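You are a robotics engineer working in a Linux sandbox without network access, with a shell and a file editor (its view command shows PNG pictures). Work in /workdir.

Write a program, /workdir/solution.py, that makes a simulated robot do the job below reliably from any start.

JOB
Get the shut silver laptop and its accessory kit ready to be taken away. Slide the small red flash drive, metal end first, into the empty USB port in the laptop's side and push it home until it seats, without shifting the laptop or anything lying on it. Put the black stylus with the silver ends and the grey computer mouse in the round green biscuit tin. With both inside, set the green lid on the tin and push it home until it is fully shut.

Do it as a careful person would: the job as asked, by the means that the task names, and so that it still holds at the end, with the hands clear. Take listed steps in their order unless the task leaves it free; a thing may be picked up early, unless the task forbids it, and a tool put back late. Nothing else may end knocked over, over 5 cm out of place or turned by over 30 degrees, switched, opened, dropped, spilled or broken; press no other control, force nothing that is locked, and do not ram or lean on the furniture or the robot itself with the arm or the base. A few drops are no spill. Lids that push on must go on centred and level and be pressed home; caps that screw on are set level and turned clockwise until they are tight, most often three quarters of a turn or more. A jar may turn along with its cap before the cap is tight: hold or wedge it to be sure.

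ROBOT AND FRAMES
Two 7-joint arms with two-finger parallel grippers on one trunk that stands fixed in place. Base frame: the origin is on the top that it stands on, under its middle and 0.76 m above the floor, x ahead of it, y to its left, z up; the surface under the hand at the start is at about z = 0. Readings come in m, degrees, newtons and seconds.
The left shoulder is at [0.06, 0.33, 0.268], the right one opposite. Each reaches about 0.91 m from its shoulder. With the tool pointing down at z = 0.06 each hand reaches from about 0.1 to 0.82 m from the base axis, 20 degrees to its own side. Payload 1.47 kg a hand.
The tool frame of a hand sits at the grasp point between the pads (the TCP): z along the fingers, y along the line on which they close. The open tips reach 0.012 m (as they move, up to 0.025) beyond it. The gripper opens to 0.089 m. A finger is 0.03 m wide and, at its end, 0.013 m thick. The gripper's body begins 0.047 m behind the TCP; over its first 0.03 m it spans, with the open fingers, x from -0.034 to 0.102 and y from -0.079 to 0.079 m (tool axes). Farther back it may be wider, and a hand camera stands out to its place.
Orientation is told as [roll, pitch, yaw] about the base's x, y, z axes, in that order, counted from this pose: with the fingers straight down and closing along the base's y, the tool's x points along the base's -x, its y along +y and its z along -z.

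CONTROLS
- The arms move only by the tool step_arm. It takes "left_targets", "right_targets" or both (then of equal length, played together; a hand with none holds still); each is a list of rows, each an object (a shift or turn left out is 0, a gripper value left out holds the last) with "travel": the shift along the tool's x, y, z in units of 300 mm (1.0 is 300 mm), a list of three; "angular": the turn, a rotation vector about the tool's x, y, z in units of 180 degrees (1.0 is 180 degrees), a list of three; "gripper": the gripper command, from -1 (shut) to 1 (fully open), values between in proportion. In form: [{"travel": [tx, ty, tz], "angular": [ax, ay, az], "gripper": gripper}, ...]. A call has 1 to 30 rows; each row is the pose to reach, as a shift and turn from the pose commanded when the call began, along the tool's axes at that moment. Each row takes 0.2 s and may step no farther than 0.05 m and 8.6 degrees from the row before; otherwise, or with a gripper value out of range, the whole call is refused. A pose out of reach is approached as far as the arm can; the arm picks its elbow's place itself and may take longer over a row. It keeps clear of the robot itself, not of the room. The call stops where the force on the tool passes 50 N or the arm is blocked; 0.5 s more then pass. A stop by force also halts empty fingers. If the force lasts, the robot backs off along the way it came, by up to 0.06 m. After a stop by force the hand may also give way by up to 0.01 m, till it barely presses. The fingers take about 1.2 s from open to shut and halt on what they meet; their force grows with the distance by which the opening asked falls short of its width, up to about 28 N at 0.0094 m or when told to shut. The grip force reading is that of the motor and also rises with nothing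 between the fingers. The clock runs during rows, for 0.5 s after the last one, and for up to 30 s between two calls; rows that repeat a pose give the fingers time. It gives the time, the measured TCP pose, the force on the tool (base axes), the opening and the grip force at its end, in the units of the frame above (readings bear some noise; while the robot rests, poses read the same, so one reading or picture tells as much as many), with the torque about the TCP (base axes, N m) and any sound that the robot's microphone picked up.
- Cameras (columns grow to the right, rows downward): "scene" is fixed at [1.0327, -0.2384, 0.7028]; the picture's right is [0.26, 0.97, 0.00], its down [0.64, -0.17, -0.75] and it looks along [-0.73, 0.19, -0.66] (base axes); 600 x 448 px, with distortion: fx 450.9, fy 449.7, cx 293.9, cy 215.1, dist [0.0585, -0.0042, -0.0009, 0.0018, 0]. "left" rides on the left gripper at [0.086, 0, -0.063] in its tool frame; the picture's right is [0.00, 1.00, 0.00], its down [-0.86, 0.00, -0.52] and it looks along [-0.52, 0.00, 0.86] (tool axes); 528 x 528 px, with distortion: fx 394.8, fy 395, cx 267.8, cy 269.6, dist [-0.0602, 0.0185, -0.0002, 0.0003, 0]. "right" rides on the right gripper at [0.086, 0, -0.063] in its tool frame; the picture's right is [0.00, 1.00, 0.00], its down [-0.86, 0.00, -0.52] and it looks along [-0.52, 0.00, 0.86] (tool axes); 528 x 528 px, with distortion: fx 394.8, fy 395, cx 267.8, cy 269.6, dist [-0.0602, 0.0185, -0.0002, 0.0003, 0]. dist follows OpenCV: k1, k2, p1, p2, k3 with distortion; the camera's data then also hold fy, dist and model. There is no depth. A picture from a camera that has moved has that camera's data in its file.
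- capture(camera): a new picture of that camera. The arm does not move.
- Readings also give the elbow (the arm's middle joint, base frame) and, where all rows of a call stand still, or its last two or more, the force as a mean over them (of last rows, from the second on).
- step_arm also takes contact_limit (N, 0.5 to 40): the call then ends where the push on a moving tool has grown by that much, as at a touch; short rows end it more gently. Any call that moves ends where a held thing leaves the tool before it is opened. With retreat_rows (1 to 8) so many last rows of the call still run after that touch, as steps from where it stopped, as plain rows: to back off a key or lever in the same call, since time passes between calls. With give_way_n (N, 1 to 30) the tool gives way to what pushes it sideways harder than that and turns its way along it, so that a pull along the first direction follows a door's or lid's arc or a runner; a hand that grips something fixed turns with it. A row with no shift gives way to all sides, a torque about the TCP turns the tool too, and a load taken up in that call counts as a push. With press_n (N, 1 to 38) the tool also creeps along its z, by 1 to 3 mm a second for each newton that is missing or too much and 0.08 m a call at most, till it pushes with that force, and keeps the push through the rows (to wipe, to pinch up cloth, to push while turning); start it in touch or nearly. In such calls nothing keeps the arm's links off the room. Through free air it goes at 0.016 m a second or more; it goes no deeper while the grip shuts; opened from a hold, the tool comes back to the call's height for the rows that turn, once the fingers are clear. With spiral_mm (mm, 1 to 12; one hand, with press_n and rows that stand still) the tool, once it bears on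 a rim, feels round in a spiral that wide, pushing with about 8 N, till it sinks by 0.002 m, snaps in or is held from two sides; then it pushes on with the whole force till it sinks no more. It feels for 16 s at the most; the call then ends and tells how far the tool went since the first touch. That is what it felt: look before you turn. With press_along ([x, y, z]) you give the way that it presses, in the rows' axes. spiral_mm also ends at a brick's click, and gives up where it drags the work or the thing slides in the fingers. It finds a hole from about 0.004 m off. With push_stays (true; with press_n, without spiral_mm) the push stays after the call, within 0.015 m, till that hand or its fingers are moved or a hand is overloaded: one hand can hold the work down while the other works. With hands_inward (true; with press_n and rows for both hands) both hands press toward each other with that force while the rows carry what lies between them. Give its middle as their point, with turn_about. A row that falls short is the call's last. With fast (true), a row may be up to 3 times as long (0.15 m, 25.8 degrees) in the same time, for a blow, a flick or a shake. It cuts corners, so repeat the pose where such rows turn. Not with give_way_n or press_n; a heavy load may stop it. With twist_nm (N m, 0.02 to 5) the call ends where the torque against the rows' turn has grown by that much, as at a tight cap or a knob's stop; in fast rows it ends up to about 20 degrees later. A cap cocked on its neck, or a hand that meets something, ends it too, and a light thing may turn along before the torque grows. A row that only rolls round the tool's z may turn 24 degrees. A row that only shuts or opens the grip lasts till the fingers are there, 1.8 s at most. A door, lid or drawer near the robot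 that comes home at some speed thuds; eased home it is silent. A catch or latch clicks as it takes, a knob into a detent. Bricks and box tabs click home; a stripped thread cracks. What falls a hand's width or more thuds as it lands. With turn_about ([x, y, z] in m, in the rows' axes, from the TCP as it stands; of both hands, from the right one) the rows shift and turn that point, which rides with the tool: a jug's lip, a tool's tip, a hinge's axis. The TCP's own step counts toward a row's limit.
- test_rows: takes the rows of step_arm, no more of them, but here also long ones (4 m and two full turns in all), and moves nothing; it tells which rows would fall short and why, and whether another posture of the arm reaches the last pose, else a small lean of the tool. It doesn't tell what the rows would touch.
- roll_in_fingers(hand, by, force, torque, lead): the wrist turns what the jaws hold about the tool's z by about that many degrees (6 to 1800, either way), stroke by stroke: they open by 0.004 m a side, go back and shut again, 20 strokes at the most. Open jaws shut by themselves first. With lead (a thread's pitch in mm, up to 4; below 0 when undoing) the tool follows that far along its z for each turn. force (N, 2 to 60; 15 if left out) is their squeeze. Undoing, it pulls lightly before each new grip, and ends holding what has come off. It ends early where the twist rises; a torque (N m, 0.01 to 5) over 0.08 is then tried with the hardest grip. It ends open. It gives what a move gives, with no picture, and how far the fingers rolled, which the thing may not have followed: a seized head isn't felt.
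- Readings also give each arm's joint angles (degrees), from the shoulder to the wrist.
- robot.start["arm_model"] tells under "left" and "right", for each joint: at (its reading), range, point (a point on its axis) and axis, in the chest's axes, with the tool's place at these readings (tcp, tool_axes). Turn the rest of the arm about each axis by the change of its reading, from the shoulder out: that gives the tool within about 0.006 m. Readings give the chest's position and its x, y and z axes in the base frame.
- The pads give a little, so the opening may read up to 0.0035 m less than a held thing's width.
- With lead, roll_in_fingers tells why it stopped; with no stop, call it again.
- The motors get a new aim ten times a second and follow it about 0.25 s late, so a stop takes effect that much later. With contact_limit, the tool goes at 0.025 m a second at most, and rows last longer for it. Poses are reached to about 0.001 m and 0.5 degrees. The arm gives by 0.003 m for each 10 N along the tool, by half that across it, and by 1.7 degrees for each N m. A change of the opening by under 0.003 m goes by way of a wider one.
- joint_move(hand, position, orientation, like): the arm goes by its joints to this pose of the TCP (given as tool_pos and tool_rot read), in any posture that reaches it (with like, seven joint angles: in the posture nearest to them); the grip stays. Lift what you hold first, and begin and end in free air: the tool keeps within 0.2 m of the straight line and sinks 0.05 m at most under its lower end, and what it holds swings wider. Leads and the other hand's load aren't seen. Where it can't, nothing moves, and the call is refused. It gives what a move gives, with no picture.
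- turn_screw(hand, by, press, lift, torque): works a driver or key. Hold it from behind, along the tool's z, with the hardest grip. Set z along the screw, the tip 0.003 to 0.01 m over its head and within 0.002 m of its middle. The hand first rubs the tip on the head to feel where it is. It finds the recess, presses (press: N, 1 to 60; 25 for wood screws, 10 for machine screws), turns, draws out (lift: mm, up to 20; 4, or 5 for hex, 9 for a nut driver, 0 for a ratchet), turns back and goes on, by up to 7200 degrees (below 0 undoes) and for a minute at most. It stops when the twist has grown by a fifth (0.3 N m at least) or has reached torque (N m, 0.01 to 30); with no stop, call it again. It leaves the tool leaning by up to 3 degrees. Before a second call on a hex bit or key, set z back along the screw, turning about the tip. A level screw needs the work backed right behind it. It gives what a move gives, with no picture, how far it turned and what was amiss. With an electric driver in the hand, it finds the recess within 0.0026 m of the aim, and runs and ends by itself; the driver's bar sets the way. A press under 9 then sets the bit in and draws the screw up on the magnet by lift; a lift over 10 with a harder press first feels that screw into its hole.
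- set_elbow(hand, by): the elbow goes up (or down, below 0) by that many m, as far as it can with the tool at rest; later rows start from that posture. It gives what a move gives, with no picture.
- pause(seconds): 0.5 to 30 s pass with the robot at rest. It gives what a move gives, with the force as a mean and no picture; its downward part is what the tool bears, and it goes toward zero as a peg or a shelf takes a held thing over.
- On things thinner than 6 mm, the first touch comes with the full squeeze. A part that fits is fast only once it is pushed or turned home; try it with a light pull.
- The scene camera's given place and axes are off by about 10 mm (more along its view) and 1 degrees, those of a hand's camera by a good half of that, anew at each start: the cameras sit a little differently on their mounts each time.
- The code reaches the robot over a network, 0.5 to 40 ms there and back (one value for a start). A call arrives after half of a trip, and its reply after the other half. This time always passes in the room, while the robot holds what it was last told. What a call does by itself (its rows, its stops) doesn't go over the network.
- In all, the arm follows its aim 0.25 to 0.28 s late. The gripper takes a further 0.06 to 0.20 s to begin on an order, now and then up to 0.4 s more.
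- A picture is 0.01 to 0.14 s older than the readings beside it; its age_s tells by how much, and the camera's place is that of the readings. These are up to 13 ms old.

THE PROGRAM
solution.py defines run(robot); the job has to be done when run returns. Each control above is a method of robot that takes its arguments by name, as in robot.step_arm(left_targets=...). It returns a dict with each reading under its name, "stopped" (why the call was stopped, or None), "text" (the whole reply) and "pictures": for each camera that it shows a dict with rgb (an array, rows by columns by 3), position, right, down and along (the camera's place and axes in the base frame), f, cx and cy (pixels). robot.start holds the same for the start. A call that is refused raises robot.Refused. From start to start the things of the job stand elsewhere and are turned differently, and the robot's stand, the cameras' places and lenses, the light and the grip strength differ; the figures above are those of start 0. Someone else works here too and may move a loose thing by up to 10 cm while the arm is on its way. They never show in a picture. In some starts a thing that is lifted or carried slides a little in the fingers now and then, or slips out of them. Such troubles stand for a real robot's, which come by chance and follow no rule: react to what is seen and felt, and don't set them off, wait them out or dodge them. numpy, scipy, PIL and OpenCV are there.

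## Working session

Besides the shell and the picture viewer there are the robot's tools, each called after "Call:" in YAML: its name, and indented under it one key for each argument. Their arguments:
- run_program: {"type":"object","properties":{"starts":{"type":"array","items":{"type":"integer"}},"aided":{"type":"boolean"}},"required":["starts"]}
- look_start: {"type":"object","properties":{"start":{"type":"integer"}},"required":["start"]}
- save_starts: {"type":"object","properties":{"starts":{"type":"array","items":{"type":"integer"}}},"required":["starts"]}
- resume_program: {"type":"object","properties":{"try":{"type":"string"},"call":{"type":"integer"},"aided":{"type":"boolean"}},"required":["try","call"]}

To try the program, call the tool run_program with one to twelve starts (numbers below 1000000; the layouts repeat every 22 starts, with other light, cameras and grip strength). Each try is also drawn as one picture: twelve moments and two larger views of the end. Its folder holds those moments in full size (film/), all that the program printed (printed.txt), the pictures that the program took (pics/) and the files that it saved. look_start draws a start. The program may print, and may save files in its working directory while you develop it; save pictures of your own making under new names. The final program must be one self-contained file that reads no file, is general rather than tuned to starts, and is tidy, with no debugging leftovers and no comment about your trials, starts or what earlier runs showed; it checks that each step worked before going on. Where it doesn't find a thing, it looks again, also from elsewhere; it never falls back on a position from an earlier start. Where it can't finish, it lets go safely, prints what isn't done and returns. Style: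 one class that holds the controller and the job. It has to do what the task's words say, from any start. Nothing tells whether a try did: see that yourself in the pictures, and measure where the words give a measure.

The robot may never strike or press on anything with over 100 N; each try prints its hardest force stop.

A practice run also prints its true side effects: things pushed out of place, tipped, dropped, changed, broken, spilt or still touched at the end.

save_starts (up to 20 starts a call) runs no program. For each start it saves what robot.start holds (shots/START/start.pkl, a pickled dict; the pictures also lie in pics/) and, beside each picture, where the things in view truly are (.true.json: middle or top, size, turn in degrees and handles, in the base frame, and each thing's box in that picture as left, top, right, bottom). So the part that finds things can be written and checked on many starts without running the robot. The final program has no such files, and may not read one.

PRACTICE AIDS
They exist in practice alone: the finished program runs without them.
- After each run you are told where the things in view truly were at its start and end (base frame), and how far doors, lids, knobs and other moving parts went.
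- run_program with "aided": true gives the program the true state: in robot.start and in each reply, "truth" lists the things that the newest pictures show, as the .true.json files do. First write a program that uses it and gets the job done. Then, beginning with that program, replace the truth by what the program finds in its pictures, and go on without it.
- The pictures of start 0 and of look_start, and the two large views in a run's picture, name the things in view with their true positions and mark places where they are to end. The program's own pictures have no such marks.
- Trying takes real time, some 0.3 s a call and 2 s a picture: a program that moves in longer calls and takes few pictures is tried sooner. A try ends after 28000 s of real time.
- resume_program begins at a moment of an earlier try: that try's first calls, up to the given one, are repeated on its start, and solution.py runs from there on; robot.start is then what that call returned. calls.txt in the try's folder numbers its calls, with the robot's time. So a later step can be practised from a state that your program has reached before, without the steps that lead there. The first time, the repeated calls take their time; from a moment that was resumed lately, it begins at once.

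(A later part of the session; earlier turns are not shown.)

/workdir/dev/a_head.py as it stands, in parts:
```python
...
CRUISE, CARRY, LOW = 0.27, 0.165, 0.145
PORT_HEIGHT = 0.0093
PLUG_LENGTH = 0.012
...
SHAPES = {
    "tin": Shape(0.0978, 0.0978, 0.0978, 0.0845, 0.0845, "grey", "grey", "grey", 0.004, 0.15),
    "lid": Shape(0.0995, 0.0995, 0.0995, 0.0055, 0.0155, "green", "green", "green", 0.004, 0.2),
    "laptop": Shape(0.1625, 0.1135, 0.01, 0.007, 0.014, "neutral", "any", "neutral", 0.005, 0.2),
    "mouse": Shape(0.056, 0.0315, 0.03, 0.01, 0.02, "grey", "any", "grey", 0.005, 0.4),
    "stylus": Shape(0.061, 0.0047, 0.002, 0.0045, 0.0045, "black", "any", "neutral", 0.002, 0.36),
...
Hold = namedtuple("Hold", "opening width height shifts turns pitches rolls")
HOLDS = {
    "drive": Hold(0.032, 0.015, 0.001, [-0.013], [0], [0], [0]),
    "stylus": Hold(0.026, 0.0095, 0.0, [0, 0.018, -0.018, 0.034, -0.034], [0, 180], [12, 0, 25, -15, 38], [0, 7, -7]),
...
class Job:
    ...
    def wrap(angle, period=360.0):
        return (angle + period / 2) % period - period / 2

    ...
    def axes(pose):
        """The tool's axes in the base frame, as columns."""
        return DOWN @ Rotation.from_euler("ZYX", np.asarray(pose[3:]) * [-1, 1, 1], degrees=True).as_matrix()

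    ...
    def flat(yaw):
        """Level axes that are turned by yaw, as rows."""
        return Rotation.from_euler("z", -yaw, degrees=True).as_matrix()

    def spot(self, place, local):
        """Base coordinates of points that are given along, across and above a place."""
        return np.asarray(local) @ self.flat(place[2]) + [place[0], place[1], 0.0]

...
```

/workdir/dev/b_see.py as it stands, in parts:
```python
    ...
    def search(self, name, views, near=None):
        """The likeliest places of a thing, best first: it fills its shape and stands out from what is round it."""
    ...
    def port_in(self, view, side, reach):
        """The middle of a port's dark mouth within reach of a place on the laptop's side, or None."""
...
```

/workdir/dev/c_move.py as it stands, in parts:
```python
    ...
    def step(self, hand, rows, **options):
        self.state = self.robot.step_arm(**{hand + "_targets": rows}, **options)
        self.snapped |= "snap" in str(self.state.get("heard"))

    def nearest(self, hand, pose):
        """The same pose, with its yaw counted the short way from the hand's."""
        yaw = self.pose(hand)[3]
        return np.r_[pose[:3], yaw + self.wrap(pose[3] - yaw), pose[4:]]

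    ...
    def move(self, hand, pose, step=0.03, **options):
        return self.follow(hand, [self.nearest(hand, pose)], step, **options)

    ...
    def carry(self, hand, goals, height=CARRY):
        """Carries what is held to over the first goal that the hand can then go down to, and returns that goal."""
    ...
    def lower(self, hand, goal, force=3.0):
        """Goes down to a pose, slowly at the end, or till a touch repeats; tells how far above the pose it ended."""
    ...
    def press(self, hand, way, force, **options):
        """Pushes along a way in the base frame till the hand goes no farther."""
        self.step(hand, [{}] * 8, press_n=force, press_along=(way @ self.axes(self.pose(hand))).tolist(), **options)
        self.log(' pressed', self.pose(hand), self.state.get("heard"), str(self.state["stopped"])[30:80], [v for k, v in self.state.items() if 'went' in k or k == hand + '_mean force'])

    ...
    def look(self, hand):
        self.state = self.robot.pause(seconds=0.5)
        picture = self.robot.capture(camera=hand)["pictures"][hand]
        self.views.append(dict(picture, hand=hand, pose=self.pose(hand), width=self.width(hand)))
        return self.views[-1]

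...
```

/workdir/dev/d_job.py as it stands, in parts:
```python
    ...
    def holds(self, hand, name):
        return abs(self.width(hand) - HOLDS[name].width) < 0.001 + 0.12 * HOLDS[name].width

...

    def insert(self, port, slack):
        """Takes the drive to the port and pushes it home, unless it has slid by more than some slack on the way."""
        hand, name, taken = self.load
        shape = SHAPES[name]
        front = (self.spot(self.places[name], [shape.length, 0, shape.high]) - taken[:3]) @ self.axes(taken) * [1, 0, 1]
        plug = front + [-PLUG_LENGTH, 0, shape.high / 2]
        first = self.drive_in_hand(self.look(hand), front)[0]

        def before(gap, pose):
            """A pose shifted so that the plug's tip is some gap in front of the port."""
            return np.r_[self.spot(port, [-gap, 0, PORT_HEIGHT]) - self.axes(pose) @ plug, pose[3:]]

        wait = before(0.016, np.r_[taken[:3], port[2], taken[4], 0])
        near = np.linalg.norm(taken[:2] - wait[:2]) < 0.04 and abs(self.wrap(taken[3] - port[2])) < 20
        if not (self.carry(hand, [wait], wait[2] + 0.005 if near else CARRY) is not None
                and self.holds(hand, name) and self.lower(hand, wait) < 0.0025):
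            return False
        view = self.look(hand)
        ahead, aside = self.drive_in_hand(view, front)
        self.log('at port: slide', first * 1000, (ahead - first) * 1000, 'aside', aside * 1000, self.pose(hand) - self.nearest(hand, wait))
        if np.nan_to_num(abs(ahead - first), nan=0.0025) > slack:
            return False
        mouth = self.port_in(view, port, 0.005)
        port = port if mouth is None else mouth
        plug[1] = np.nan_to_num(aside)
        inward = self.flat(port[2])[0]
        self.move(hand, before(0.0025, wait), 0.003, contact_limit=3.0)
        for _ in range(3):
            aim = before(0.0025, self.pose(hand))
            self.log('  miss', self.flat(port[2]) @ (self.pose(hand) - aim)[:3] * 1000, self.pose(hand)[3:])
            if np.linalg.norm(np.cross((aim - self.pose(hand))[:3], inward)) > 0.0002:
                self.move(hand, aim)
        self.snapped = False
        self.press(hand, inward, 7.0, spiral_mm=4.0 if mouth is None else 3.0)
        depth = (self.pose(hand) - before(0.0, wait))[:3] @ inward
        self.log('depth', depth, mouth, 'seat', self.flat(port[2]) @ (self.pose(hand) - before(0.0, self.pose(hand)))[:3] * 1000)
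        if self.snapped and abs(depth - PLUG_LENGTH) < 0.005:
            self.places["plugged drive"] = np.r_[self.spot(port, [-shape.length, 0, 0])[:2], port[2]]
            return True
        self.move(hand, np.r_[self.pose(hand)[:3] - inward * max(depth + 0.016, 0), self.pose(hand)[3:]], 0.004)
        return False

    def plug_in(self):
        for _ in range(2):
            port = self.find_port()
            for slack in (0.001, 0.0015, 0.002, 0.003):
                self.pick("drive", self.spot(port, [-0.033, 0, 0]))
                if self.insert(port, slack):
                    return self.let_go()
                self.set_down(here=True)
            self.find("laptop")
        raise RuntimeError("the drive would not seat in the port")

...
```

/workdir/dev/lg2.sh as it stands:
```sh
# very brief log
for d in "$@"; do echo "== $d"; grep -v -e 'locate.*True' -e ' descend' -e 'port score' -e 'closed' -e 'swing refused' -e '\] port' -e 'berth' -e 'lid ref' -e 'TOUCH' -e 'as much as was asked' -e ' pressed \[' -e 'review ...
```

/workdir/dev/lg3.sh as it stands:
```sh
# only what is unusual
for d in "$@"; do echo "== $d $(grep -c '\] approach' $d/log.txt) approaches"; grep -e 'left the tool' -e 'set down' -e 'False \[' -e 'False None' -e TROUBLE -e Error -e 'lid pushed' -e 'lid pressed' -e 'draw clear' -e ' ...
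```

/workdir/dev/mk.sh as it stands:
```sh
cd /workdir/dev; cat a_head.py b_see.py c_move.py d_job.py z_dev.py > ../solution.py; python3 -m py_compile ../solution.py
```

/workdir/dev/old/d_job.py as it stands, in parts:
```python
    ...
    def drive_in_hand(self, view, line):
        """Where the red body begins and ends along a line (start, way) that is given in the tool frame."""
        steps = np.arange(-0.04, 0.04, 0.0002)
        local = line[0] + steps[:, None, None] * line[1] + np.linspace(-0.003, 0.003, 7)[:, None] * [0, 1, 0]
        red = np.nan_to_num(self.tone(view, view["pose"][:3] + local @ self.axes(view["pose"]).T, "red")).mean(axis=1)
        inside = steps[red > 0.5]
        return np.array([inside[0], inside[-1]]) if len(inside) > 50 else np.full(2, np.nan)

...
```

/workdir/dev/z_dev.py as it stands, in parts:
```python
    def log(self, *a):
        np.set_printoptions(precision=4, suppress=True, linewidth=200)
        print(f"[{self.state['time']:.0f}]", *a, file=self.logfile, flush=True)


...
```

```bash
cd /workdir; sh dev/lg3.sh runs/030_* | grep -v -e 'lid pushed.*True' -e 'lid pressed 0.000' -e 'draw clear'; for f in runs/030_*/log.txt; do echo $f | cut -c10-19; awk '/at port/{a=$0; n=0} /miss/{m[n++]=$0} /pressed/{p=$0} /\] depth/{print a; for(i=0;i<n;i++) print m[i]; print p; print $0}' $f | sed -e 's/it sank and bears again, or is held from two side.//' -e 's/  */ /g; s/\(\.[0-9]\{2\}\)[0-9]*/\1/g; s/^\[[0-9]*\] //; s/at port: //' -e 's/\(aside [-0-9.]*\).*/\1/' -e 's/pressed \[[^]]*\]//' -e 's/depth.*seat/seat/' -e 's/\(miss \[[^]]*\]\).*/\1/' | tr '\n' ' '; echo; done
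```

```text
== runs/030_start1034 5 approaches
[138] set down drive True 0.0148
[330] lid pressed -4.2797e-05
== runs/030_start1036 4 approaches
== runs/030_start1040 4 approaches
== runs/030_start1041 5 approaches
[242] set down mouse True 0.0587
[262] in tin mouse 0.49 [ 0.043 0.025 120. ]
== runs/030_start1042 6 approaches
[158] set down drive True 0.0154
[208] set down drive True 0.0156
== runs/030_start1043 5 approaches
[146] set down drive True 0.0148
[291] locate tin False [ 0.2035 0.0612 -0.0001]
== runs/030_start1046 5 approaches
[234] locate mouse False [ 0.1054 -0.5172 106.6798]
== runs/030_start1047 5 approaches
[237] stop left [ 0.2022 -0.1599 0.1658 34. 32.8 0.4 ] the held thing left the tool None
[237] set down mouse False 0.0001
[251] in tin mouse 0.55 [ 0.027 0.042 148. ]
== runs/030_start1048 6 approaches
[128] set down drive True 0.015
[313] stop left [ 0.3274 0.337 0.1734 -150.3 -0.1 0.4 ] the held thing left the tool thud
[313] set down lid False 0.0
== runs/030_start1049 6 approaches
[148] set down drive True 0.0147
[303] locate tin False [0.1938 0.0454 0.0001]
[354] stop left [ 0.2515 0.194 0.1755 149.8 -12.3 0.2 ] the held thing left the tool thud
[354] set down lid False 0.0001
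== runs/030_start1051 4 approaches
== runs/030_start1053 6 approaches
[147] set down drive True 0.0149
[218] set down drive True 0.0147
start1034/
slide -0.54 0.39 aside 0.27 miss [-0.66 0.06 -0.47] miss [ 0.82 -0.16 -0.57] miss [-0.39 -0.33 0.42]  snap [[0.21, -2.78, -0.34], [-0.00, 0.00, -0.00]] seat [10.88 0.09 -0.37 ] 
start1036/
slide -0.56 0.02 aside -0.19 miss [0.47 0.25 0.22] miss [-0.37 -0.27 0.12] miss [-1.02 0.28 -0.07]  snap [[1.11, -5.33, -0.98], [-0.00, 0.01, 0.00]] seat [11.49 0.20 -0.09] 
start1040/
slide -1.08 0.51 aside 0.53 miss [-0.15 0.06 -0.46] miss [ 0.65 -1.00 0.43] miss [-0.24 0.09 0.13]  snap [[-0.09, -4.39, -0.41], [-0.00, 0.01, -0.00]] seat [11.34 0.12 -0.96 ] 
start1041/
slide -0.81 -0.62 aside -0.53 miss [-0.10 0.04 -0.29] miss [-0.20 0.05 -0.49] miss [-0.20 0.05 -0.49]  snap [[2.22, -5.36, 0.16], [-0.00, 0.01, -0.00]] seat [11.85 0.31 -0.13] 
start1042/
slide -0.37 0.27 aside 0.08 miss [ 0.48 1.09 -0.14] miss [ 0.08 -0.57 0.23] miss [-0.37 -0.17 0.63]  None [[1.33, -5.06, -0.14], [-0.00, 0.01, 0.00]] seat [10.29 -0.44 0.50] slide 0.08 -0.17 aside 0.43 miss [ 0.73 -0.40 0.25] miss [ 0.53 -0.39 0.15] miss [-0.66 -0.38 0.05]  None [[1.3, -5.89, -0.16], [-0.00, 0.01, 0.00]] seat [8.94 1.20 0.50 ] slide -0.22 0.18 aside 0.55 miss [-1.00 -0.02 -0.13] miss [-1.00 -0.02 -0.13] miss [-1.00 -0.02 -0.13]  snap [[-0.53, -2.46, 0.82], [-0.00, 0.00, -0.00]] seat [10.87 -0.04 0.00 ] 
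start1043/
slide -0.22 0.57 aside 0.63 miss [ 0.32 0.50 -0.36] miss [-0.29 -0.94 0.73] miss [ 0.04 -0.47 0.33]  snap [[-0.08, -5.43, -0.34], [0.00, 0.01, 0.00]] seat [10.82 -0.25 -0.19 ] 
start1046/
slide -0.40 -0.72 aside 0.67 miss [-0.59 0.74 0.23] miss [ 0.01 -0.31 -0.06] miss [-0.08 -0.30 0.03]  snap [[1.13, -4.57, 0.6], [-0.00, 0.01, -0.00]] seat [11.52 0.46 -0.05] 
start1047/
slide -2.60 0.54 aside 0.41 miss [0.37 0.63 0.79] miss [ 0.38 0.77 -0.99] miss [-0.91 -0.31 0.40]  snap [[0.69, -3.44, -0.82], [-0.00, 0.01, -0.00]] seat [13.10 0.03 -0.40] 
start1048/
slide -0.74 -0.01 aside -0.65 miss [-0.55 -1.70 -0.55] miss [-0.66 0.47 0.84] miss [ 1.26 -0.35 -0.75]  snap [[0.11, -5.28, -1.21], [0.00, 0.01, -0.00]] seat [11.53 -2.05 -0.77] 
start1049/
slide -0.08 0.03 aside 0.63 miss [ 0.15 -0.53 -0.14] miss [ 0.77 0.81 -0.04] miss [-0.66 -0.05 -0.06]  snap [[-0.05, -4.92, 0.05], [-0.00, 0.01, 0.00]] seat [10.98 0.21 -0.12] 
start1051/
slide 0.52 -0.41 aside 0.59 miss [0.58 0.29 0.20] miss [0.39 0.54 0.00] miss [ 0.03 -0.22 -0.09]  snap [[0.45, -2.81, -0.57], [-0.00, 0.00, -0.00]] seat [10.95 0.03 -0.60] 
start1053/
slide -0.19 0.76 aside -1.13 miss [-1.48 0.64 0.10] miss [ 0.59 0.40 -1.29 ] miss [-0.53 0.69 -0.18]  snap [[0.36, -4.85, 0.46], [-0.00, 0.01, -0.00]] seat [10.03 -0.48 -0.44] 
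```

```bash
cd /workdir; sed -n '/closed drive/,/approach stylus/p' runs/030_start1042/log.txt | sed 's/np.float64//g; s/  */ /g' | grep -v -e locate -e descend | cut -c1-190; sed -n '/approach mouse/,/approach lid/p' runs/030_start1041/log.txt | sed 's/np.float64//g; s/  */ /g' | cut -c1-130; sed -n '/approach mouse/,/approach lid/p' runs/030_start1046/log.txt | sed 's/np.float64//g; s/  */ /g' | cut -c1-130 | head -12
```

```text
[127] closed drive 0.0152 [ 0.4662 -0.1717 0.0283 0.3 -0.1 0.1 ]
[146] at port: slide -0.3723077459208454 0.2753994515880781 aside 0.0820730161100175 [-0.0004 0.0001 0.0002 -0.0809 -0.2 0. ]
[146] port score 1.1290502548217773 0.0008000000000000351 0.009200000000000007
[148] miss [ 0.4873 1.0956 -0.1425] [94.9 0.5 -0.1]
[149] miss [ 0.0848 -0.572 0.2349] [94.9 0.4 -0.1]
[150] miss [-0.3786 -0.1735 0.6347] [94.9 0.4 0. ]
[156] pressed [ 0.6542 -0.0876 0.0362 94. 2. 0.2 ] None it sank and bears again, or is held from two side [[1.33, -5.06, -0.14], [-0.0013, 0.0118, 0.0023]]
[156] depth 0.011234724793962952 [ 0.6516 -0.0543 94.9809] seat [10.2904 -0.4494 0.5056]
[158] set down drive True 0.0154
[160] stop right [ 0.657 -0.1151 0.0304 94. 2. 0.3 ] stopped in row 6 (right hand): the force on the tool changed by as much as was asked; the None
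[175] approach drive right (-0.013, 0, 0, 0) ((0.2), (0.1), (0.291), 0) [ 22. 34. -4. 62. 2. 83. 104.]
[188] closed drive 0.0156 [ 0.6579 -0.1173 0.0282 94.4 0.2 0. ]
[192] at port: slide 0.08389391982706153 -0.1738874668356944 aside 0.4320986766922449 [-0.0008 0.0003 0.0002 0.4191 0. 0. ]
[192] port score 0.9018816947937012 0.00020000000000003348 0.008600000000000007
[194] miss [ 0.7379 -0.4082 0.2581] [94.9 0.2 0. ]
[195] miss [ 0.5386 -0.3909 0.1581] [94.9 0.2 0. ]
[195] miss [-0.6655 -0.3863 0.0581] [94.9 0.2 0. ]
[206] pressed [ 0.6535 -0.0903 0.0365 94.4 2.7 0.2 ] None it sank and bears again, or is held from two side [[1.3, -5.89, -0.16], [-0.0022, 0.0107, 0.0041]]
[206] depth 0.010062641972514821 [ 0.6517 -0.0551 94.9809] seat [8.9414 1.2028 0.503 ]
[208] set down drive True 0.0156
[210] stop right [ 0.6553 -0.1162 0.0303 94.4 2.8 0.2 ] stopped in row 6 (right hand): the force on the tool changed by as much as was asked; the None
[225] approach drive right (-0.013, 0, 0, 0) ((0.2), (0.1), (0.289), 0) [ 22. 34. -3. 63. 2. 83. 105.]
[239] closed drive 0.0152 [ 0.6568 -0.1181 0.0262 94.9 -0.3 -0.3 ]
[243] at port: slide -0.22202350890404093 0.18212449574742112 aside 0.5585708766804777 [ 0.0003 0.0001 0.0001 0.3191 -0.3 0. ]
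[243] port score 1.1516032218933105 0.0016000000000000372 0.008800000000000006
[245] miss [-1.0079 -0.0246 -0.1398] [94.8 0.2 -0.1]
[245] miss [-1.0079 -0.0246 -0.1398] [94.8 0.2 -0.1]
[245] miss [-1.0079 -0.0246 -0.1398] [94.8 0.2 -0.1]
[247] pressed [ 0.6539 -0.0894 0.0321 94.6 -0.1 -0.3 ] snap it sank and bears again, or is held from two side [[-0.53, -2.46, 0.82], [-0.0003, 0.0006, -0.0001]]
[247] depth 0.010949047687951022 [ 0.6505 -0.0548 94.9809] seat [10.8732 -0.0422 0.001 ]
[262] approach stylus right (0, 180, 12, 0) ((0.01), (0.1), (0.282), 0) [10. 13. 2. 97. 1. 58. -8.]
[225] approach mouse right (0.012, 0, 25, 0) ((1.93), (6.3), (0.18), (0.022)) [118. -53. 8. 150. -8. 103. 143.]
[227] locate mouse True [ 0.0326 -0.2043 156.9823] 0.94/0.89 0.94/0.89
[227] descend mouse shift [-0.5258 0.0778 0. -1.5823 0. 0. ]
[235] locate mouse True [ 0.0294 -0.2066 165.0395] 0.68/0.96 0.68/0.96
[235] descend mouse shift [-3.9078 -4.4836 -0. 8.0572 0. 0. ]
[237] closed mouse 0.0598 [ 0.0163 -0.1972 0.0284 157.1 24.6 0.2 ]
[237] draw clear [-0.0023 0.0105]
[239] berth mouse 0.46 ((1.679622782762505), array([ 0.2532, 0.0898, 0.0467, 187.1 , 13. , 0.2 ]))
[242] stop right [ 0.0427 -0.0738 0.1651 -177.2 20.8 0.1 ] None None
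[242] set down mouse True 0.0587
[251] stop right [ 0.0121 -0.186 0.0294 157.1 24.8 0.2 ] stopped in row 6 (right hand): the force on the tool changed by as much a
[262] locate tin True [0.2394 0.0779 0. ] 0.99/1.00 0.99/1.00
[262] in tin mouse 0.49 [ 0.043 0.025 120. ]
[272] locate mouse True [ 0.0305 -0.1932 156.2906] 0.95/0.90 0.95/0.91
[285] approach mouse right (0.012, 0, 25, 0) ((1.51), (6.7), (0.173), (0.011)) [109. -51. 13. 149. -6. 101. 139.]
[288] locate mouse True [ 0.0301 -0.1936 154.7149] 0.95/0.89 0.95/0.89
[288] descend mouse shift [-0.2895 0.0482 -0. -1.5757 0. 0. ]
[295] locate mouse True [ 0.0266 -0.1956 162.8436] 0.70/0.96 0.70/0.96
[295] descend mouse shift [-4.2773 -4.1894 0. 8.1287 0. 0. ]
[298] closed mouse 0.06 [ 0.0152 -0.1858 0.0284 154.6 24.8 -0.1 ]
[298] draw clear [-0.0002 0.0009]
[299] berth mouse 0.47 ((1.6446373101010474), array([ 0.2536, 0.0891, 0.0467, 184.6 , 13. , 0. ]))
[309] locate tin True [0.2398 0.0781 0.0002] 0.57/0.77 0.62/0.77
[316] lowered 1.887547900367159e-05 0.0586
[326] locate tin True [0.2393 0.0781 0.0001] 0.99/1.00 0.99/1.00
[326] in tin mouse 0.98 [ -0.028 0.017 168. ]
[337] locate lid True [ 0.2305 0.3602 -0.0002] 0.91/1.00 0.91/1.00
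[343] approach lid left (0, 180, -12, 0) ((0.3), (0.0), (0.124), 0) [ -8. -51. 0. 148. -2. 95. -7.]
[223] approach mouse right (0, 0, -12, 0) ((0.6), (0.0), (0.221), 0) [-75. -47. -1. 146. -0. 92. 1.]
[226] locate mouse True [ 0.1054 -0.5172 106.6798] 0.93/0.89 0.93/0.89
[226] descend mouse shift [ 0.5382 1.3908 -0. 3.0959 0. 0. ]
[234] locate mouse False [ 0.1054 -0.5172 106.6798]
[242] locate mouse True [ 0.1999 -0.5316 101.7206] 0.91/0.93
[252] approach mouse right (0, 180, 12, 0) ((0.0), (0.0), (0.192), 0) [ -25. -41. -26. 140. -10. 88. -144.]
[254] locate mouse True [ 0.2 -0.531 106.5412] 0.93/0.91 0.93/0.91
[254] descend mouse shift [0.3265 0.6417 0. 4.8206 0. 0. ]
[263] locate mouse True [ 0.2043 -0.5345 114.1036] 0.67/0.92 0.67/0.97
[263] descend mouse shift [ 4.5792 -3.3195 0. 7.5624 0. 0. ]
[265] closed mouse 0.0624 [ 0.2018 -0.5357 0.0257 -73.3 12.1 -0.2 ]
[265] berth mouse 0.33 ((1.7643242651235667), array([ 0.2051, -0.1377, 0.0297, -28.3 , 12.1 , -0.2 ]))
```

```bash
cd /workdir; cat dev/mkx.sh; cat dev/x1.py; awk '$2>140 && $2<160' runs/030_start1042/calls.txt | tr '\n' ';'; for s in 1036 1043 1048 1053; do grep -e miss -e 'depth' runs/030_start$s/log.txt | cut -c1-60 | tail -2; done
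```

```text
# mkx.sh experiment.py : solution = class + experiment
cd /workdir/dev; cat a_head.py b_see.py c_move.py d_job.py > ../solution.py
cat >> ../solution.py <<'F'

    def log(self, *a):
        np.set_printoptions(precision=4, suppress=True, linewidth=200)
        print(f"[{self.state['time']:.0f}]", *a, file=self.logfile, flush=True)


def resume(robot, run):
    import pickle, types
    d = pickle.load(open(f'/workdir/runs/{run}/all.pkl', 'rb'))
    j = Job(types.SimpleNamespace(start=d['start']))
    j.robot, j.state = robot, robot.start
    j.mount, j.wood, j.places = d['mount'], d['wood'], d['places']
    j.logfile = open('log.txt', 'w')
    return j


def keep(j):
    import pickle
    pickle.dump(dict(views=[{k: v for k, v in w.items() if k != 'mask'} for w in j.views], mount=j.mount, wood=j.wood, places=j.places,
                     start={'arm_model': {h: {'point': [np.r_[j.shoulder[h], 0]]} for h in HANDS}}), open('all.pkl', 'wb'))

F
cat $1 >> ../solution.py; python3 -m py_compile ../solution.py
def run(robot):
    j = resume(robot, '025_start105'); h = 'left'
    j.log(j.swing(h, np.array([0.26, -0.11, 0.27, 57, 10, 10])), j.pose(h))
    for p in ([0.2, -0.145], [0.17, -0.16], [0.14, -0.17], [0.11, -0.177], [0.06, -0.186]):
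        goal = np.array([*p, 0.27, 57, 10, 10])
        j.log(robot.test_rows(left_targets=j.rows(h, [goal]))['text'][:300])
        ok = j.move(h, goal, contact_limit=3.0)
        j.log(ok, j.pose(h), j.state[h + '_ft_force'], j.state['stopped'])
        if not ok: break
    j.log(j.state['text'][-400:])
    j.swing(h, np.array([0.30, -0.15, 0.33, 10, -10, 0]))
    j.swing(h, np.array([0.33, -0.25, 0.27, 180, 50, 0]))
    cv2.imwrite('v_left.png', robot.capture(camera='left')['pictures']['left']['rgb'][..., ::-1])
75 143.8 s step_arm;76 145.5 s step_arm;77 146.5 s pause;78 146.6 s capture;79 148.2 s step_arm;80 148.9 s step_arm;81 149.6 s step_arm;82 150.4 s step_arm;83 155.9 s step_arm;84 157.9 s step_arm;85 159.7 s step_arm;[141]   miss [-1.0297  0.283  -0.0787] [95.1 -0.1  0.1]
[147] depth 0.011842341014426067 [ 0.6528  0.0956 94.9779] s
[183]   miss [ 0.0425 -0.474   0.3348] [94.9  0.1  0.3]
[190] depth 0.010910643024825115 [ 0.6014 -0.0034 94.9774] s
[165]   miss [ 1.264  -0.3553 -0.7518] [94.7  0.2  0. ]
[172] depth 0.012161010305507659 None seat [11.5305 -2.0573 
[257]   miss [-0.5389  0.6983 -0.1868] [95.3  0.1 -0.4]
[262] depth 0.010324273744979759 [ 0.6527 -0.0035 95.0309] s
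```

```bash
cd /workdir; cat > dev/x1.py <<'EOF'
def run(robot):
    j = resume(robot, '030_start1042'); h = 'right'
    port = np.array([0.6516, -0.0543, 94.9809]); F = j.flat(port[2]); inward = F[0]
    p0 = j.pose(h)
    plug = np.array([-0.045, 0.00008, 0.0283 - 0.0035])
    def miss():
        p = j.pose(h)
        return F @ (p[:3] + j.axes(p) @ plug - j.spot(port, [0, 0, PORT_HEIGHT])) * 1000
    j.log('start', miss(), p0)
    rng = np.random.default_rng(1)
    for k in range(22):
        off = rng.uniform(-0.0009, 0.0009, 2)
        pose = np.r_[0, 0, 0, port[2], -0.1, 0]
        pose[:3] = j.spot(port, [-0.0025, off[0], PORT_HEIGHT + off[1]]) - j.axes(pose) @ plug
        j.move(h, pose, 0.003)
        m0 = miss()
        j.step(h, [{}] * 3, press_n=2.0, press_along=(inward @ j.axes(j.pose(h))).tolist())
        j.log('before', m0, 'after', miss(), j.state.get('heard'), j.state.get(h + '_mean force'), j.state['stopped'])
        if 'snap' in str(j.state.get('heard')): break
        j.move(h, j.pose(h) - np.r_[inward * (miss()[0] / 1000 + 0.0025), 0, 0, 0], 0.003)
EOF
sh dev/mkx.sh x1.py
```

```text
(no output)
```

Call:
resume_program:
  try: "030_start1042"
  call: 82

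```text
start 1042: the program ran to its end; ended at 210 s after 66 calls; force stops 0; side effects: spare drive is still touched; picture: runs/031_start1042/film.png
truly, at the start (base frame, m): stylus middle [0.64, -0.207, 0.005], turned 19.0 degrees; tin top [0.212, 0.019, 0.004], turned 166.0 degrees; computer mouse middle [0.198, -0.255, 0.019], turned -29.0 degrees; biscuit tin middle [0.212, 0.019, 0.043], turned 166.0 degrees; kitchen scale tare button middle [0.503, 0.085, 0.06], slid to -0.0 (shut 0.0, open 0.002); memory card middle [0.342, -0.365, 0.001], turned -20.0 degrees; kitchen scale middle [0.589, 0.14, 0.053], turned -90.0 degrees; flash drive middle [0.486, -0.17, 0.004], turned -90.0 degrees; laptop lid middle [0.548, 0.1, 0.014], turned to -0.0 degrees (shut 0.0, open 105.0); mug middle [0.48, -0.46, 0.053], turned 115.0 degrees; notebook middle [0.59, 0.14, 0.037], turned 0.0 degrees; laptop middle [0.55, 0.1, 0.007], turned -85.0 degrees; notebook middle [0.59, 0.14, 0.025], turned 0.0 degrees; stylus stand middle [0.575, -0.36, 0.025], turned -90.0 degrees; lid middle [0.28, 0.26, 0.017], turned -90.0 degrees; pencil middle [0.669, -0.394, 0.089], turned -9.0 degrees
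truly, at the end (base frame, m): stylus middle [0.64, -0.207, 0.005], turned 19.0 degrees; tin top [0.212, 0.019, 0.004], turned 166.0 degrees; computer mouse middle [0.198, -0.255, 0.019], turned -29.0 degrees; biscuit tin middle [0.212, 0.019, 0.043], turned 166.0 degrees; flash drive middle [0.654, -0.081, 0.009], turned 5.0 degrees; memory card middle [0.625, -0.052, 0.009], turned 5.0 degrees; laptop middle [0.55, 0.1, 0.007], turned -85.0 degrees; laptop lid middle [0.548, 0.1, 0.014], turned to -0.0 degrees (shut 0.0, open 105.0); kitchen scale tare button middle [0.503, 0.085, 0.06], slid to -0.0 (shut 0.0, open 0.002); notebook middle [0.59, 0.14, 0.037], turned 0.0 degrees; notebook middle [0.59, 0.14, 0.025], turned 0.0 degrees; kitchen scale middle [0.589, 0.14, 0.053], turned -90.0 degrees; stylus stand middle [0.575, -0.36, 0.025], turned -90.0 degrees; pen middle [0.719, -0.378, 0.075], turned -132.0 degrees; marker pen middle [0.697, -0.383, 0.072], turned 37.0 degrees; pencil middle [0.669, -0.394, 0.089], turned -9.0 degrees
truly, parts that move: kitchen scale tare button slides from 0 (shut) to 2 (open) mm: -0 at the start, -0 to -0 on the way, -0 at the end; laptop lid turns from 0 (shut) to 105 (open) degrees: -0 at the start, -0 to -0 on the way, -0 at the end; kitchen timer dial turns from 0 (shut) to 355 (open) degrees: 0 at the start, 0 to 0 on the way, 0 at the end
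```

```bash
cd /workdir; sed 's/\(\.[0-9]\{2\}\)[0-9]*/\1/g; s/  */ /g' runs/031_start1042/log.txt | cut -c1-130
```

```text
[152] start [-2.89 0.20 0.36] [ 0.65 -0.10 0.03 94.9 0.3 -0.1 ]
[154] before [-2.76 0.42 0.79] after [-0.27 -0.47 -0.07] None [-0.01, -0.61, 0.13] None
[156] before [-2.25 -0.59 -0.07] after [-0.28 -0.96 0.32] None [0.14, -0.29, -0.31] None
[159] before [-2.71 -0.26 0.20] after [-0.11 0.12 -0.07] None [0.17, -0.26, -0.21] None
[162] before [-1.42 0.25 0.03 ] after [-0.16 0.16 0.05] None [0.28, -0.73, -0.09] None
[164] before [-2.77 0.16 -1.26 ] after [-0.32 0.57 -0.56 ] None [-0.43, 0.08, 0.03] None
[167] before [-2.83 -0.34 -0.77] after [-0.08 -0.48 -0.85 ] None [-0.3, -0.48, 0.05] None
[169] before [-2.81 -0.23 0.40] after [-0.09 -0.78 0.62] None [0.2, -0.1, 0.04] None
[172] before [-2.65 0.28 -0.16 ] after [-0.18 -0.13 -0.56 ] None [0.17, 0.01, -0.02] None
[175] before [-2.61 -1.26 0.02] after [-0.12 -0.98 -0.55 ] None [0.12, -0.39, 0.06] None
[177] before [-2.46 -0.23 -0.06 ] after [-0.20 -0.33 -0.34] None [0.36, -0.61, -0.35] None
[180] before [-2.49 -0.52 -0.26 ] after [-0.13 -0.52 -0.99] None [-0.03, -0.54, 0.0] None
[182] before [-3.36 -0.18 0.02] after [-0.36 -0.64 0.16] None [-0.03, -0.12, -0.08] None
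[185] before [-2.17 0.49 1.81] after [-0.11 0.41 1.33] None [-0.1, -0.35, 0.06] None
[188] before [-3.05 -0.35 -1.12 ] after [-0.06 -0.61 -0.72 ] None [0.1, -0.49, -0.28] None
[190] before [-2.11 -0.64 1.57 ] after [-0.18 -0.41 0.87 ] None [-0.27, -0.16, 0.0] None
[193] before [-2.71 -0.40 -0.59] after [-0.25 0.08 -1.09] None [0.13, -0.15, -0.25] None
[196] before [-2.14 0.15 0.17 ] after [-0.16 0.38 -0.09] None [-0.73, -0.41, -0.01] None
[198] before [-3.40 0.27 1.47 ] after [-0.35 -0.39 0.77 ] None [0.0, -0.33, 0.32] None
[201] before [-2.99 -0.85 0.21] after [-0.10 -0.96 -0.28] None [-0.09, -0.3, -0.21] None
[203] before [-2.68 0.45 -0.93] after [-0.20 -0.64 -0.71] None [0.33, -0.96, -0.07] None
[206] before [-2.75 -0.70 0.15] after [-0.34 -0.21 0.37 ] None [0.32, -0.07, 0.07] None
[209] before [-2.53 -0.12 -1.04] after [-0.03 -0.45 -1.39] None [-0.07, -0.81, 0.05] None
```

```bash
cd /workdir; sed -i 's/\[{}\] \* 3, press_n=2.0/[{}] * 4, press_n=4.0/; s/uniform(-0.0009, 0.0009, 2)/uniform(-0.0003, 0.0003, 2)/' dev/x1.py; sh dev/mkx.sh x1.py
```

```text
(no output)
```

Call:
resume_program:
  try: "030_start1042"
  call: 82

```text
start 1042: the program ran to its end; ended at 215 s after 66 calls; force stops 0; side effects: spare drive is still touched; picture: runs/032_start1042/film.png
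truly, at the start (base frame, m): stylus middle [0.64, -0.207, 0.005], turned 19.0 degrees; tin top [0.212, 0.019, 0.004], turned 166.0 degrees; computer mouse middle [0.198, -0.255, 0.019], turned -29.0 degrees; biscuit tin middle [0.212, 0.019, 0.043], turned 166.0 degrees; kitchen scale tare button middle [0.503, 0.085, 0.06], slid to -0.0 (shut 0.0, open 0.002); memory card middle [0.342, -0.365, 0.001], turned -20.0 degrees; kitchen scale middle [0.589, 0.14, 0.053], turned -90.0 degrees; flash drive middle [0.486, -0.17, 0.004], turned -90.0 degrees; laptop lid middle [0.548, 0.1, 0.014], turned to -0.0 degrees (shut 0.0, open 105.0); mug middle [0.48, -0.46, 0.053], turned 115.0 degrees; notebook middle [0.59, 0.14, 0.037], turned 0.0 degrees; laptop middle [0.55, 0.1, 0.007], turned -85.0 degrees; notebook middle [0.59, 0.14, 0.025], turned 0.0 degrees; stylus stand middle [0.575, -0.36, 0.025], turned -90.0 degrees; lid middle [0.28, 0.26, 0.017], turned -90.0 degrees; pencil middle [0.669, -0.394, 0.089], turned -9.0 degrees
truly, at the end (base frame, m): stylus middle [0.64, -0.207, 0.005], turned 19.0 degrees; tin top [0.212, 0.019, 0.004], turned 166.0 degrees; computer mouse middle [0.198, -0.255, 0.019], turned -29.0 degrees; biscuit tin middle [0.212, 0.019, 0.043], turned 166.0 degrees; flash drive middle [0.654, -0.08, 0.01], turned 5.0 degrees; memory card middle [0.625, -0.052, 0.009], turned 5.0 degrees; laptop middle [0.55, 0.1, 0.007], turned -85.0 degrees; laptop lid middle [0.548, 0.1, 0.014], turned to -0.0 degrees (shut 0.0, open 105.0); kitchen scale tare button middle [0.502, 0.085, 0.06], slid to -0.0 (shut 0.0, open 0.002); notebook middle [0.589, 0.14, 0.037], turned 0.0 degrees; notebook middle [0.59, 0.14, 0.025], turned 0.0 degrees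; kitchen scale middle [0.589, 0.14, 0.053], turned -90.0 degrees; stylus stand middle [0.575, -0.36, 0.025], turned -90.0 degrees; pen middle [0.719, -0.378, 0.075], turned -132.0 degrees; marker pen middle [0.697, -0.383, 0.072], turned 37.0 degrees; pencil middle [0.669, -0.394, 0.089], turned -9.0 degrees
truly, parts that move: kitchen scale tare button slides from 0 (shut) to 2 (open) mm: -0 at the start, -0 to -0 on the way, -0 at the end; laptop lid turns from 0 (shut) to 105 (open) degrees: -0 at the start, -0 to -0 on the way, -0 at the end
```

```bash
cd /workdir; sed 's/\(\.[0-9]\{2\}\)[0-9]*/\1/g; s/  */ /g' runs/032_start1042/log.txt | cut -c1-130
```

```text
[152] start [-2.89 0.20 0.36] [ 0.65 -0.10 0.03 94.9 0.3 -0.1 ]
[154] before [-2.06 -0.19 -0.28] after [-0.01 -0.19 -0.59] None [-0.37, -2.63, 0.63] None
[157] before [-1.03 0.25 0.57] after [-0.29 -0.28 -0.15] None [-0.27, -2.88, 0.36] None
[160] before [-0.25 0.17 0.39] after [-0.26 -0.28 0.23] None [0.16, -2.7, -0.16] None
[162] before [-0.28 0.82 -0.66] after [-0.14 -0.43 -0.37] None [0.39, -3.13, 0.51] None
[165] before [-0.15 -0.18 -0.26] after [-0.04 0.12 -0.30] None [0.27, -3.14, 0.39] None
[168] before [-0.47 0.27 1.31] after [-0.15 -0.27 -0.37] None [-0.27, -3.05, 0.55] None
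[171] before [-0.01 -0.69 1.19] after [ 0.03 -0.60 0.47 ] None [-0.06, -2.95, 0.18] None
[174] before [ 0.07 -0.27 1.05] after [ 0.18 -0.32 1.10] None [0.09, -3.06, 0.34] None
[176] before [-1.54 0.51 0. ] after [-0.21 -0.19 -0.79] None [-0.36, -2.77, 0.41] None
[179] before [-0.23 0.00 0.73] after [-0.24 -0.11 0.37] None [0.08, -2.77, 0.28] None
[182] before [-0.91 0.48 0.21] after [-0.23 -0.42 -0.89] None [0.29, -2.81, 0.55] None
[185] before [-0.16 -0.01 0.83 ] after [-0.08 -0.46 0.57] None [-0.22, -3.01, 0.42] None
[188] before [-1.44 0.90 0.91] after [-0.12 0.19 0.17] None [-0.22, -2.56, 0.19] None
[191] before [-0.23 0.10 -0.12] after [ 0.04 -0.36 -0.47] None [-0.45, -3.06, 0.18] None
[194] before [-1.74 -0.46 1.45] after [-0.18 -0.76 0.92] None [-0.26, -2.61, 0.59] None
[196] before [-0.13 0.70 -0.34] after [-0.04 -0.37 -1.37] None [0.06, -2.74, 0.31] None
[199] before [-0.01 1.10 0.81] after [0.06 0.09 0.07] None [-0.72, -3.51, 0.56] None
[202] before [0.06 0.35 1.19] after [0.17 0.17 1.13] None [-0.19, -2.49, 0.32] None
[205] before [-1.01 -0.03 0.01] after [-0.18 -0.73 -0.12] None [-0.02, -2.65, 0.45] None
[208] before [-0.23 1.22 -0.43] after [ 0.02 0.15 -0.54] None [0.09, -3.11, 0.45] None
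[211] before [-0.09 -0.30 0.99] after [ 0.03 -0.18 -0.26] None [-0.27, -3.14, 0.05] None
[214] before [-0.12 -0.34 0.85] after [-0.09 -0.52 0.14 ] None [0.18, -2.93, 0.67] None
```

```bash
cd /workdir; cat > dev/e15.py <<'EOF'
import re,glob,numpy as np
np.set_printoptions(precision=2,suppress=True,linewidth=200)
R=[]
for f in sorted(glob.glob('runs/02[4589]_*/log.txt'))+sorted(glob.glob('runs/030_*/log.txt')):
    L=open(f).read().split('\n')
    for i,l in enumerate(L):
        m=re.search(r'closed drive (\S+) \[(.*?)\]',l)
        if m: tk=np.array(m[2].split(),float); w=float(m[1])
        m=re.search(r'slide (\S+) (\S+)',l)
        if m: sl=float(m[2])
        if '] depth' in l:
            p=L[i-1]
            po=np.array(re.search(r'pressed \[(.*?)\]',p)[1].split(),float)
            F,tr=np.array(eval(p[p.index('[['):]))
            R.append((tk[2]*1000,w*1000,sl,abs(tk[3])>45,tr[1]<0.002 and 'snap' in p,'snap' in p,po[4]-tk[4],tr[2]*1000,(po[2]-tk[2])*1000,-F[1]))
R=np.array(R,float); R=R[np.argsort(R[:,0])]
print('z w slide regrip direct snap dpitch dz zrel F')
for a in np.array_split(R,6): print(len(a),a.mean(0), a[:,6].std().round(2))
print(R[R[:,5]==0]); print(R[R[:,4]==1])
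EOF
python3 dev/e15.py
```

```text
z w slide regrip direct snap dpitch dz zrel F
11 [25.43 15.15  0.01  0.55  0.27  1.    0.36 -0.35  5.88  4.  ] 0.37
11 [25.94 15.2   0.21  0.36  0.18  1.    0.62 -0.45  5.82  4.34] 0.35
10 [26.53 15.18  0.06  0.7   0.3   1.    0.96  0.54  6.23  4.44] 0.67
10 [26.94 15.06 -0.04  0.4   0.2   0.9   0.71 -0.11  5.85  4.63] 0.39
10 [27.23 15.05  0.22  0.8   0.1   0.9   0.94  0.81  6.5   4.9 ] 0.7
10 [27.99 15.23  0.11  0.3   0.    0.6   1.2   0.89  6.64  5.15] 0.86
[[27.1  15.2  -0.11  0.    0.    0.    0.8  -1.4   4.    6.72]
 [27.2  15.1  -0.06  1.    0.    0.    2.4   5.   10.5   5.99]
 [27.6  15.1   0.49  0.    0.    0.    2.6   3.5   9.2   6.32]
 [27.8  15.3   0.45  1.    0.    0.    0.1  -1.2   5.7   6.83]
 [28.2  15.6  -0.17  1.    0.    0.    2.5   4.1   8.3   5.89]
 [28.3  15.2   0.28  0.    0.    0.    2.1   2.3   7.9   5.06]]
[[25.2  15.2  -0.69  0.    1.    1.    0.    0.3   5.9   2.74]
 [25.5  15.2  -0.17  1.    1.    1.    0.   -0.1   5.8   2.62]
 [25.5  15.5   0.14  1.    1.    1.    0.3  -0.3   5.8   2.71]
 [25.8  14.9   0.52  1.    1.    1.    0.4   0.3   5.7   3.1 ]
 [26.2  15.2   0.18  1.    1.    1.    0.2  -0.1   5.9   2.46]
 [26.5  15.3   0.57  1.    1.    1.    0.3   0.1   5.9   2.48]
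 [26.5  14.8   0.31  0.    1.    1.    0.1  -0.3   5.7   2.51]
 [26.6  15.3  -0.07  1.    1.    1.    0.1  -0.3   5.7   2.61]
 [26.8  15.2  -0.42  0.    1.    1.    0.5  -0.2   5.6   2.81]
 [27.   14.8   0.39  1.    1.    1.    0.2  -0.4   5.5   2.78]
 [27.2  14.9  -0.01  0.    1.    1.    0.   -0.3   5.5   2.47]]
```

```bash
cd /workdir; cat > dev/x1.py <<'EOF'
def run(robot):
    j = resume(robot, '030_start1042'); h = 'right'
    port = np.array([0.6516, -0.0543, 94.9809]); F = j.flat(port[2]); inward = F[0]
    plug = np.array([-0.045, 0.00008, 0.0283 - 0.0035])
    def miss():
        p = j.pose(h)
        return F @ (p[:3] + j.axes(p) @ plug - j.spot(port, [0, 0, PORT_HEIGHT])) * 1000
    j.log('start', miss(), j.pose(h), j.state[h + '_ft_force'], j.state[h + '_torque'])
    for force in (7.0, 9.0, 11.0):
        j.press(h, inward, force)
        j.log(force, miss(), j.state[h + '_torque'])
        if j.snapped: break
EOF
sh dev/mkx.sh x1.py
```

```text
(no output)
```

Call:
resume_program:
  try: "030_start1042"
  call: 83

```text
start 1042: the program ran to its end; ended at 163 s after 3 calls; force stops 0; side effects: spare drive is still touched; picture: runs/033_start1042/film.png
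truly, at the start (base frame, m): stylus middle [0.64, -0.207, 0.005], turned 19.0 degrees; tin top [0.212, 0.019, 0.004], turned 166.0 degrees; computer mouse middle [0.198, -0.255, 0.019], turned -29.0 degrees; biscuit tin middle [0.212, 0.019, 0.043], turned 166.0 degrees; kitchen scale tare button middle [0.503, 0.085, 0.06], slid to -0.0 (shut 0.0, open 0.002); memory card middle [0.342, -0.365, 0.001], turned -20.0 degrees; kitchen scale middle [0.589, 0.14, 0.053], turned -90.0 degrees; flash drive middle [0.486, -0.17, 0.004], turned -90.0 degrees; laptop lid middle [0.548, 0.1, 0.014], turned to -0.0 degrees (shut 0.0, open 105.0); mug middle [0.48, -0.46, 0.053], turned 115.0 degrees; notebook middle [0.59, 0.14, 0.037], turned 0.0 degrees; laptop middle [0.55, 0.1, 0.007], turned -85.0 degrees; notebook middle [0.59, 0.14, 0.025], turned 0.0 degrees; stylus stand middle [0.575, -0.36, 0.025], turned -90.0 degrees; lid middle [0.28, 0.26, 0.017], turned -90.0 degrees; pencil middle [0.669, -0.394, 0.089], turned -9.0 degrees
truly, at the end (base frame, m): stylus middle [0.64, -0.207, 0.005], turned 19.0 degrees; tin top [0.212, 0.019, 0.004], turned 166.0 degrees; computer mouse middle [0.198, -0.255, 0.019], turned -29.0 degrees; biscuit tin middle [0.212, 0.019, 0.043], turned 166.0 degrees; flash drive middle [0.653, -0.068, 0.009], turned 4.0 degrees; memory card middle [0.625, -0.052, 0.009], turned 5.0 degrees; laptop middle [0.55, 0.1, 0.007], turned -85.0 degrees; laptop lid middle [0.548, 0.1, 0.014], turned to -0.0 degrees (shut 0.0, open 105.0); kitchen scale tare button middle [0.503, 0.085, 0.06], slid to -0.0 (shut 0.0, open 0.002); notebook middle [0.59, 0.14, 0.037], turned 0.0 degrees; notebook middle [0.59, 0.14, 0.025], turned 0.0 degrees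; kitchen scale middle [0.589, 0.14, 0.053], turned -90.0 degrees; stylus stand middle [0.575, -0.36, 0.025], turned -90.0 degrees; pen middle [0.719, -0.378, 0.075], turned -132.0 degrees; marker pen middle [0.697, -0.383, 0.072], turned 37.0 degrees; pencil middle [0.669, -0.394, 0.089], turned -9.0 degrees
truly, parts that move: kitchen scale tare button slides from 0 (shut) to 2 (open) mm: -0 at the start, -0 to -0 on the way, -0 at the end; laptop lid turns from 0 (shut) to 105 (open) degrees: -0 at the start, -0 to -0 on the way, -0 at the end
```

```bash
cd /workdir; sed 's/\(\.[0-9]\{4\}\)[0-9]*/\1/g; s/  */ /g' runs/033_start1042/log.txt | cut -c1-170
```

```text
[156] start [11.9091 -0.9325 -1.2813] [ 0.6547 -0.0868 0.0336 94.3 1. 0.5 ] [0.8, -0.4, 0.5] [0.14, -0.02, 0.11]
[159] pressed [ 0.6547 -0.0866 0.0337 94.1 1.4 0.3 ] None [[-0.91, -5.79, 1.31]]
[159] 7.0 [11.9275 -1.016 -1.4921] [0.08, 0.03, 0.21]
[161] pressed [ 0.6548 -0.0865 0.0337 94. 1.6 0.2 ] None [[-1.3, -8.65, 1.79]]
[161] 9.0 [11.9272 -1.157 -1.6469] [-0.01, 0.09, 0.18]
[163] pressed [ 0.6549 -0.0864 0.0337 94. 1.8 0.1 ] None [[-1.82, -10.88, 2.38]]
[163] 11.0 [11.9277 -1.2204 -1.8013] [0.0, 0.14, 0.21]
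```

```bash
cd /workdir/dev; python3 - <<'EOF'
def sub(f,a,b):
    s=open(f).read(); assert s.count(a)==1,(f,a,s.count(a)); open(f,'w').write(s.replace(a,b))
s=open('d_job.py').read()
a=s.index('    def insert'); b=s.index('    def plug_in')
s=s[:a]+'''    def insert(self, port, slack):
        """Takes the drive to the port and pushes it home, unless it has slid by more than some slack on the way."""
        hand, name, taken = self.load
        shape = SHAPES[name]
        front = (self.spot(self.places[name], [shape.length, 0, shape.high]) - taken[:3]) @ self.axes(taken) * [1, 0, 1]
        first = self.drive_in_hand(self.look(hand), front)[0]

        def before(gap, aside=0.0):
            tcp = self.spot(port, [front[0] - PLUG_LENGTH - gap, -aside, taken[2] + PORT_HEIGHT - shape.high / 2])
            return np.r_[tcp, port[2], taken[4], 0]

        def depth():
            return (self.pose(hand) - before(0.0))[:3] @ inward

        wait, inward = before(0.016), self.flat(port[2])[0]
        near = np.linalg.norm(taken[:2] - wait[:2]) < 0.04 and abs(self.wrap(taken[3] - port[2])) < 20
        if not (self.carry(hand, [wait], wait[2] + 0.005 if near else CARRY) is not None
                and self.holds(hand, name) and self.lower(hand, wait) < 0.0025):
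            return False
        view = self.look(hand)
        ahead, aside = self.drive_in_hand(view, front)
        self.log('at port: slide', first * 1000, (ahead - first) * 1000, 'aside', aside * 1000, self.pose(hand) - self.nearest(hand, wait))
        if np.nan_to_num(abs(ahead - first), nan=0.0025) > slack:
            return False
        mouth = self.port_in(view, port, 0.005)
        port = port if mouth is None else mouth
        self.move(hand, before(0.0025, np.nan_to_num(aside)), 0.003, contact_limit=3.0)
        self.snapped = False
        self.press(hand, inward, 7.0, spiral_mm=4.0 if mouth is None else 3.0)
        self.log('depth', depth(), mouth)
        if not self.snapped and depth() > PLUG_LENGTH / 2:
            self.press(hand, inward, 10.0)
        if self.snapped and abs(depth() - PLUG_LENGTH) < 0.005:
            self.places["plugged drive"] = np.r_[self.spot(port, [-shape.length, 0, 0])[:2], port[2]]
            return True
        self.move(hand, np.r_[self.pose(hand)[:3] - inward * max(depth() + 0.016, 0), self.pose(hand)[3:]], 0.004)
        return False

'''+s[b:]
open('d_job.py','w').write(s)
sub('a_head.py','"drive": Hold(0.032, 0.015, 0.001,','"drive": Hold(0.032, 0.015, -0.001,')
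EOF
grep -n "How a thing is taken" -A2 a_head.py; python3 - <<'EOF'
exec(open('/workdir/dev/off.py').read().split('def load')[0])
print(Job.axes([0,0,0,95,0,0]), Job.flat(95))
EOF
cd ..; sh dev/mk.sh
```

```text
50:# How a thing is taken: opening on the way down, opening when held, height of the lowest fingertip corner, and
51-# the shifts along it, turns from its axis, pitches and rolls of the hand that will do, the preferred one first.
52-Hold = namedtuple("Hold", "opening width height shifts turns pitches rolls")
[[ 0.09 -1.    0.  ]
 [-1.   -0.09  0.  ]
 [ 0.    0.   -1.  ]] [[-0.09  1.    0.  ]
 [-1.   -0.09 -0.  ]
 [-0.    0.    1.  ]]
```

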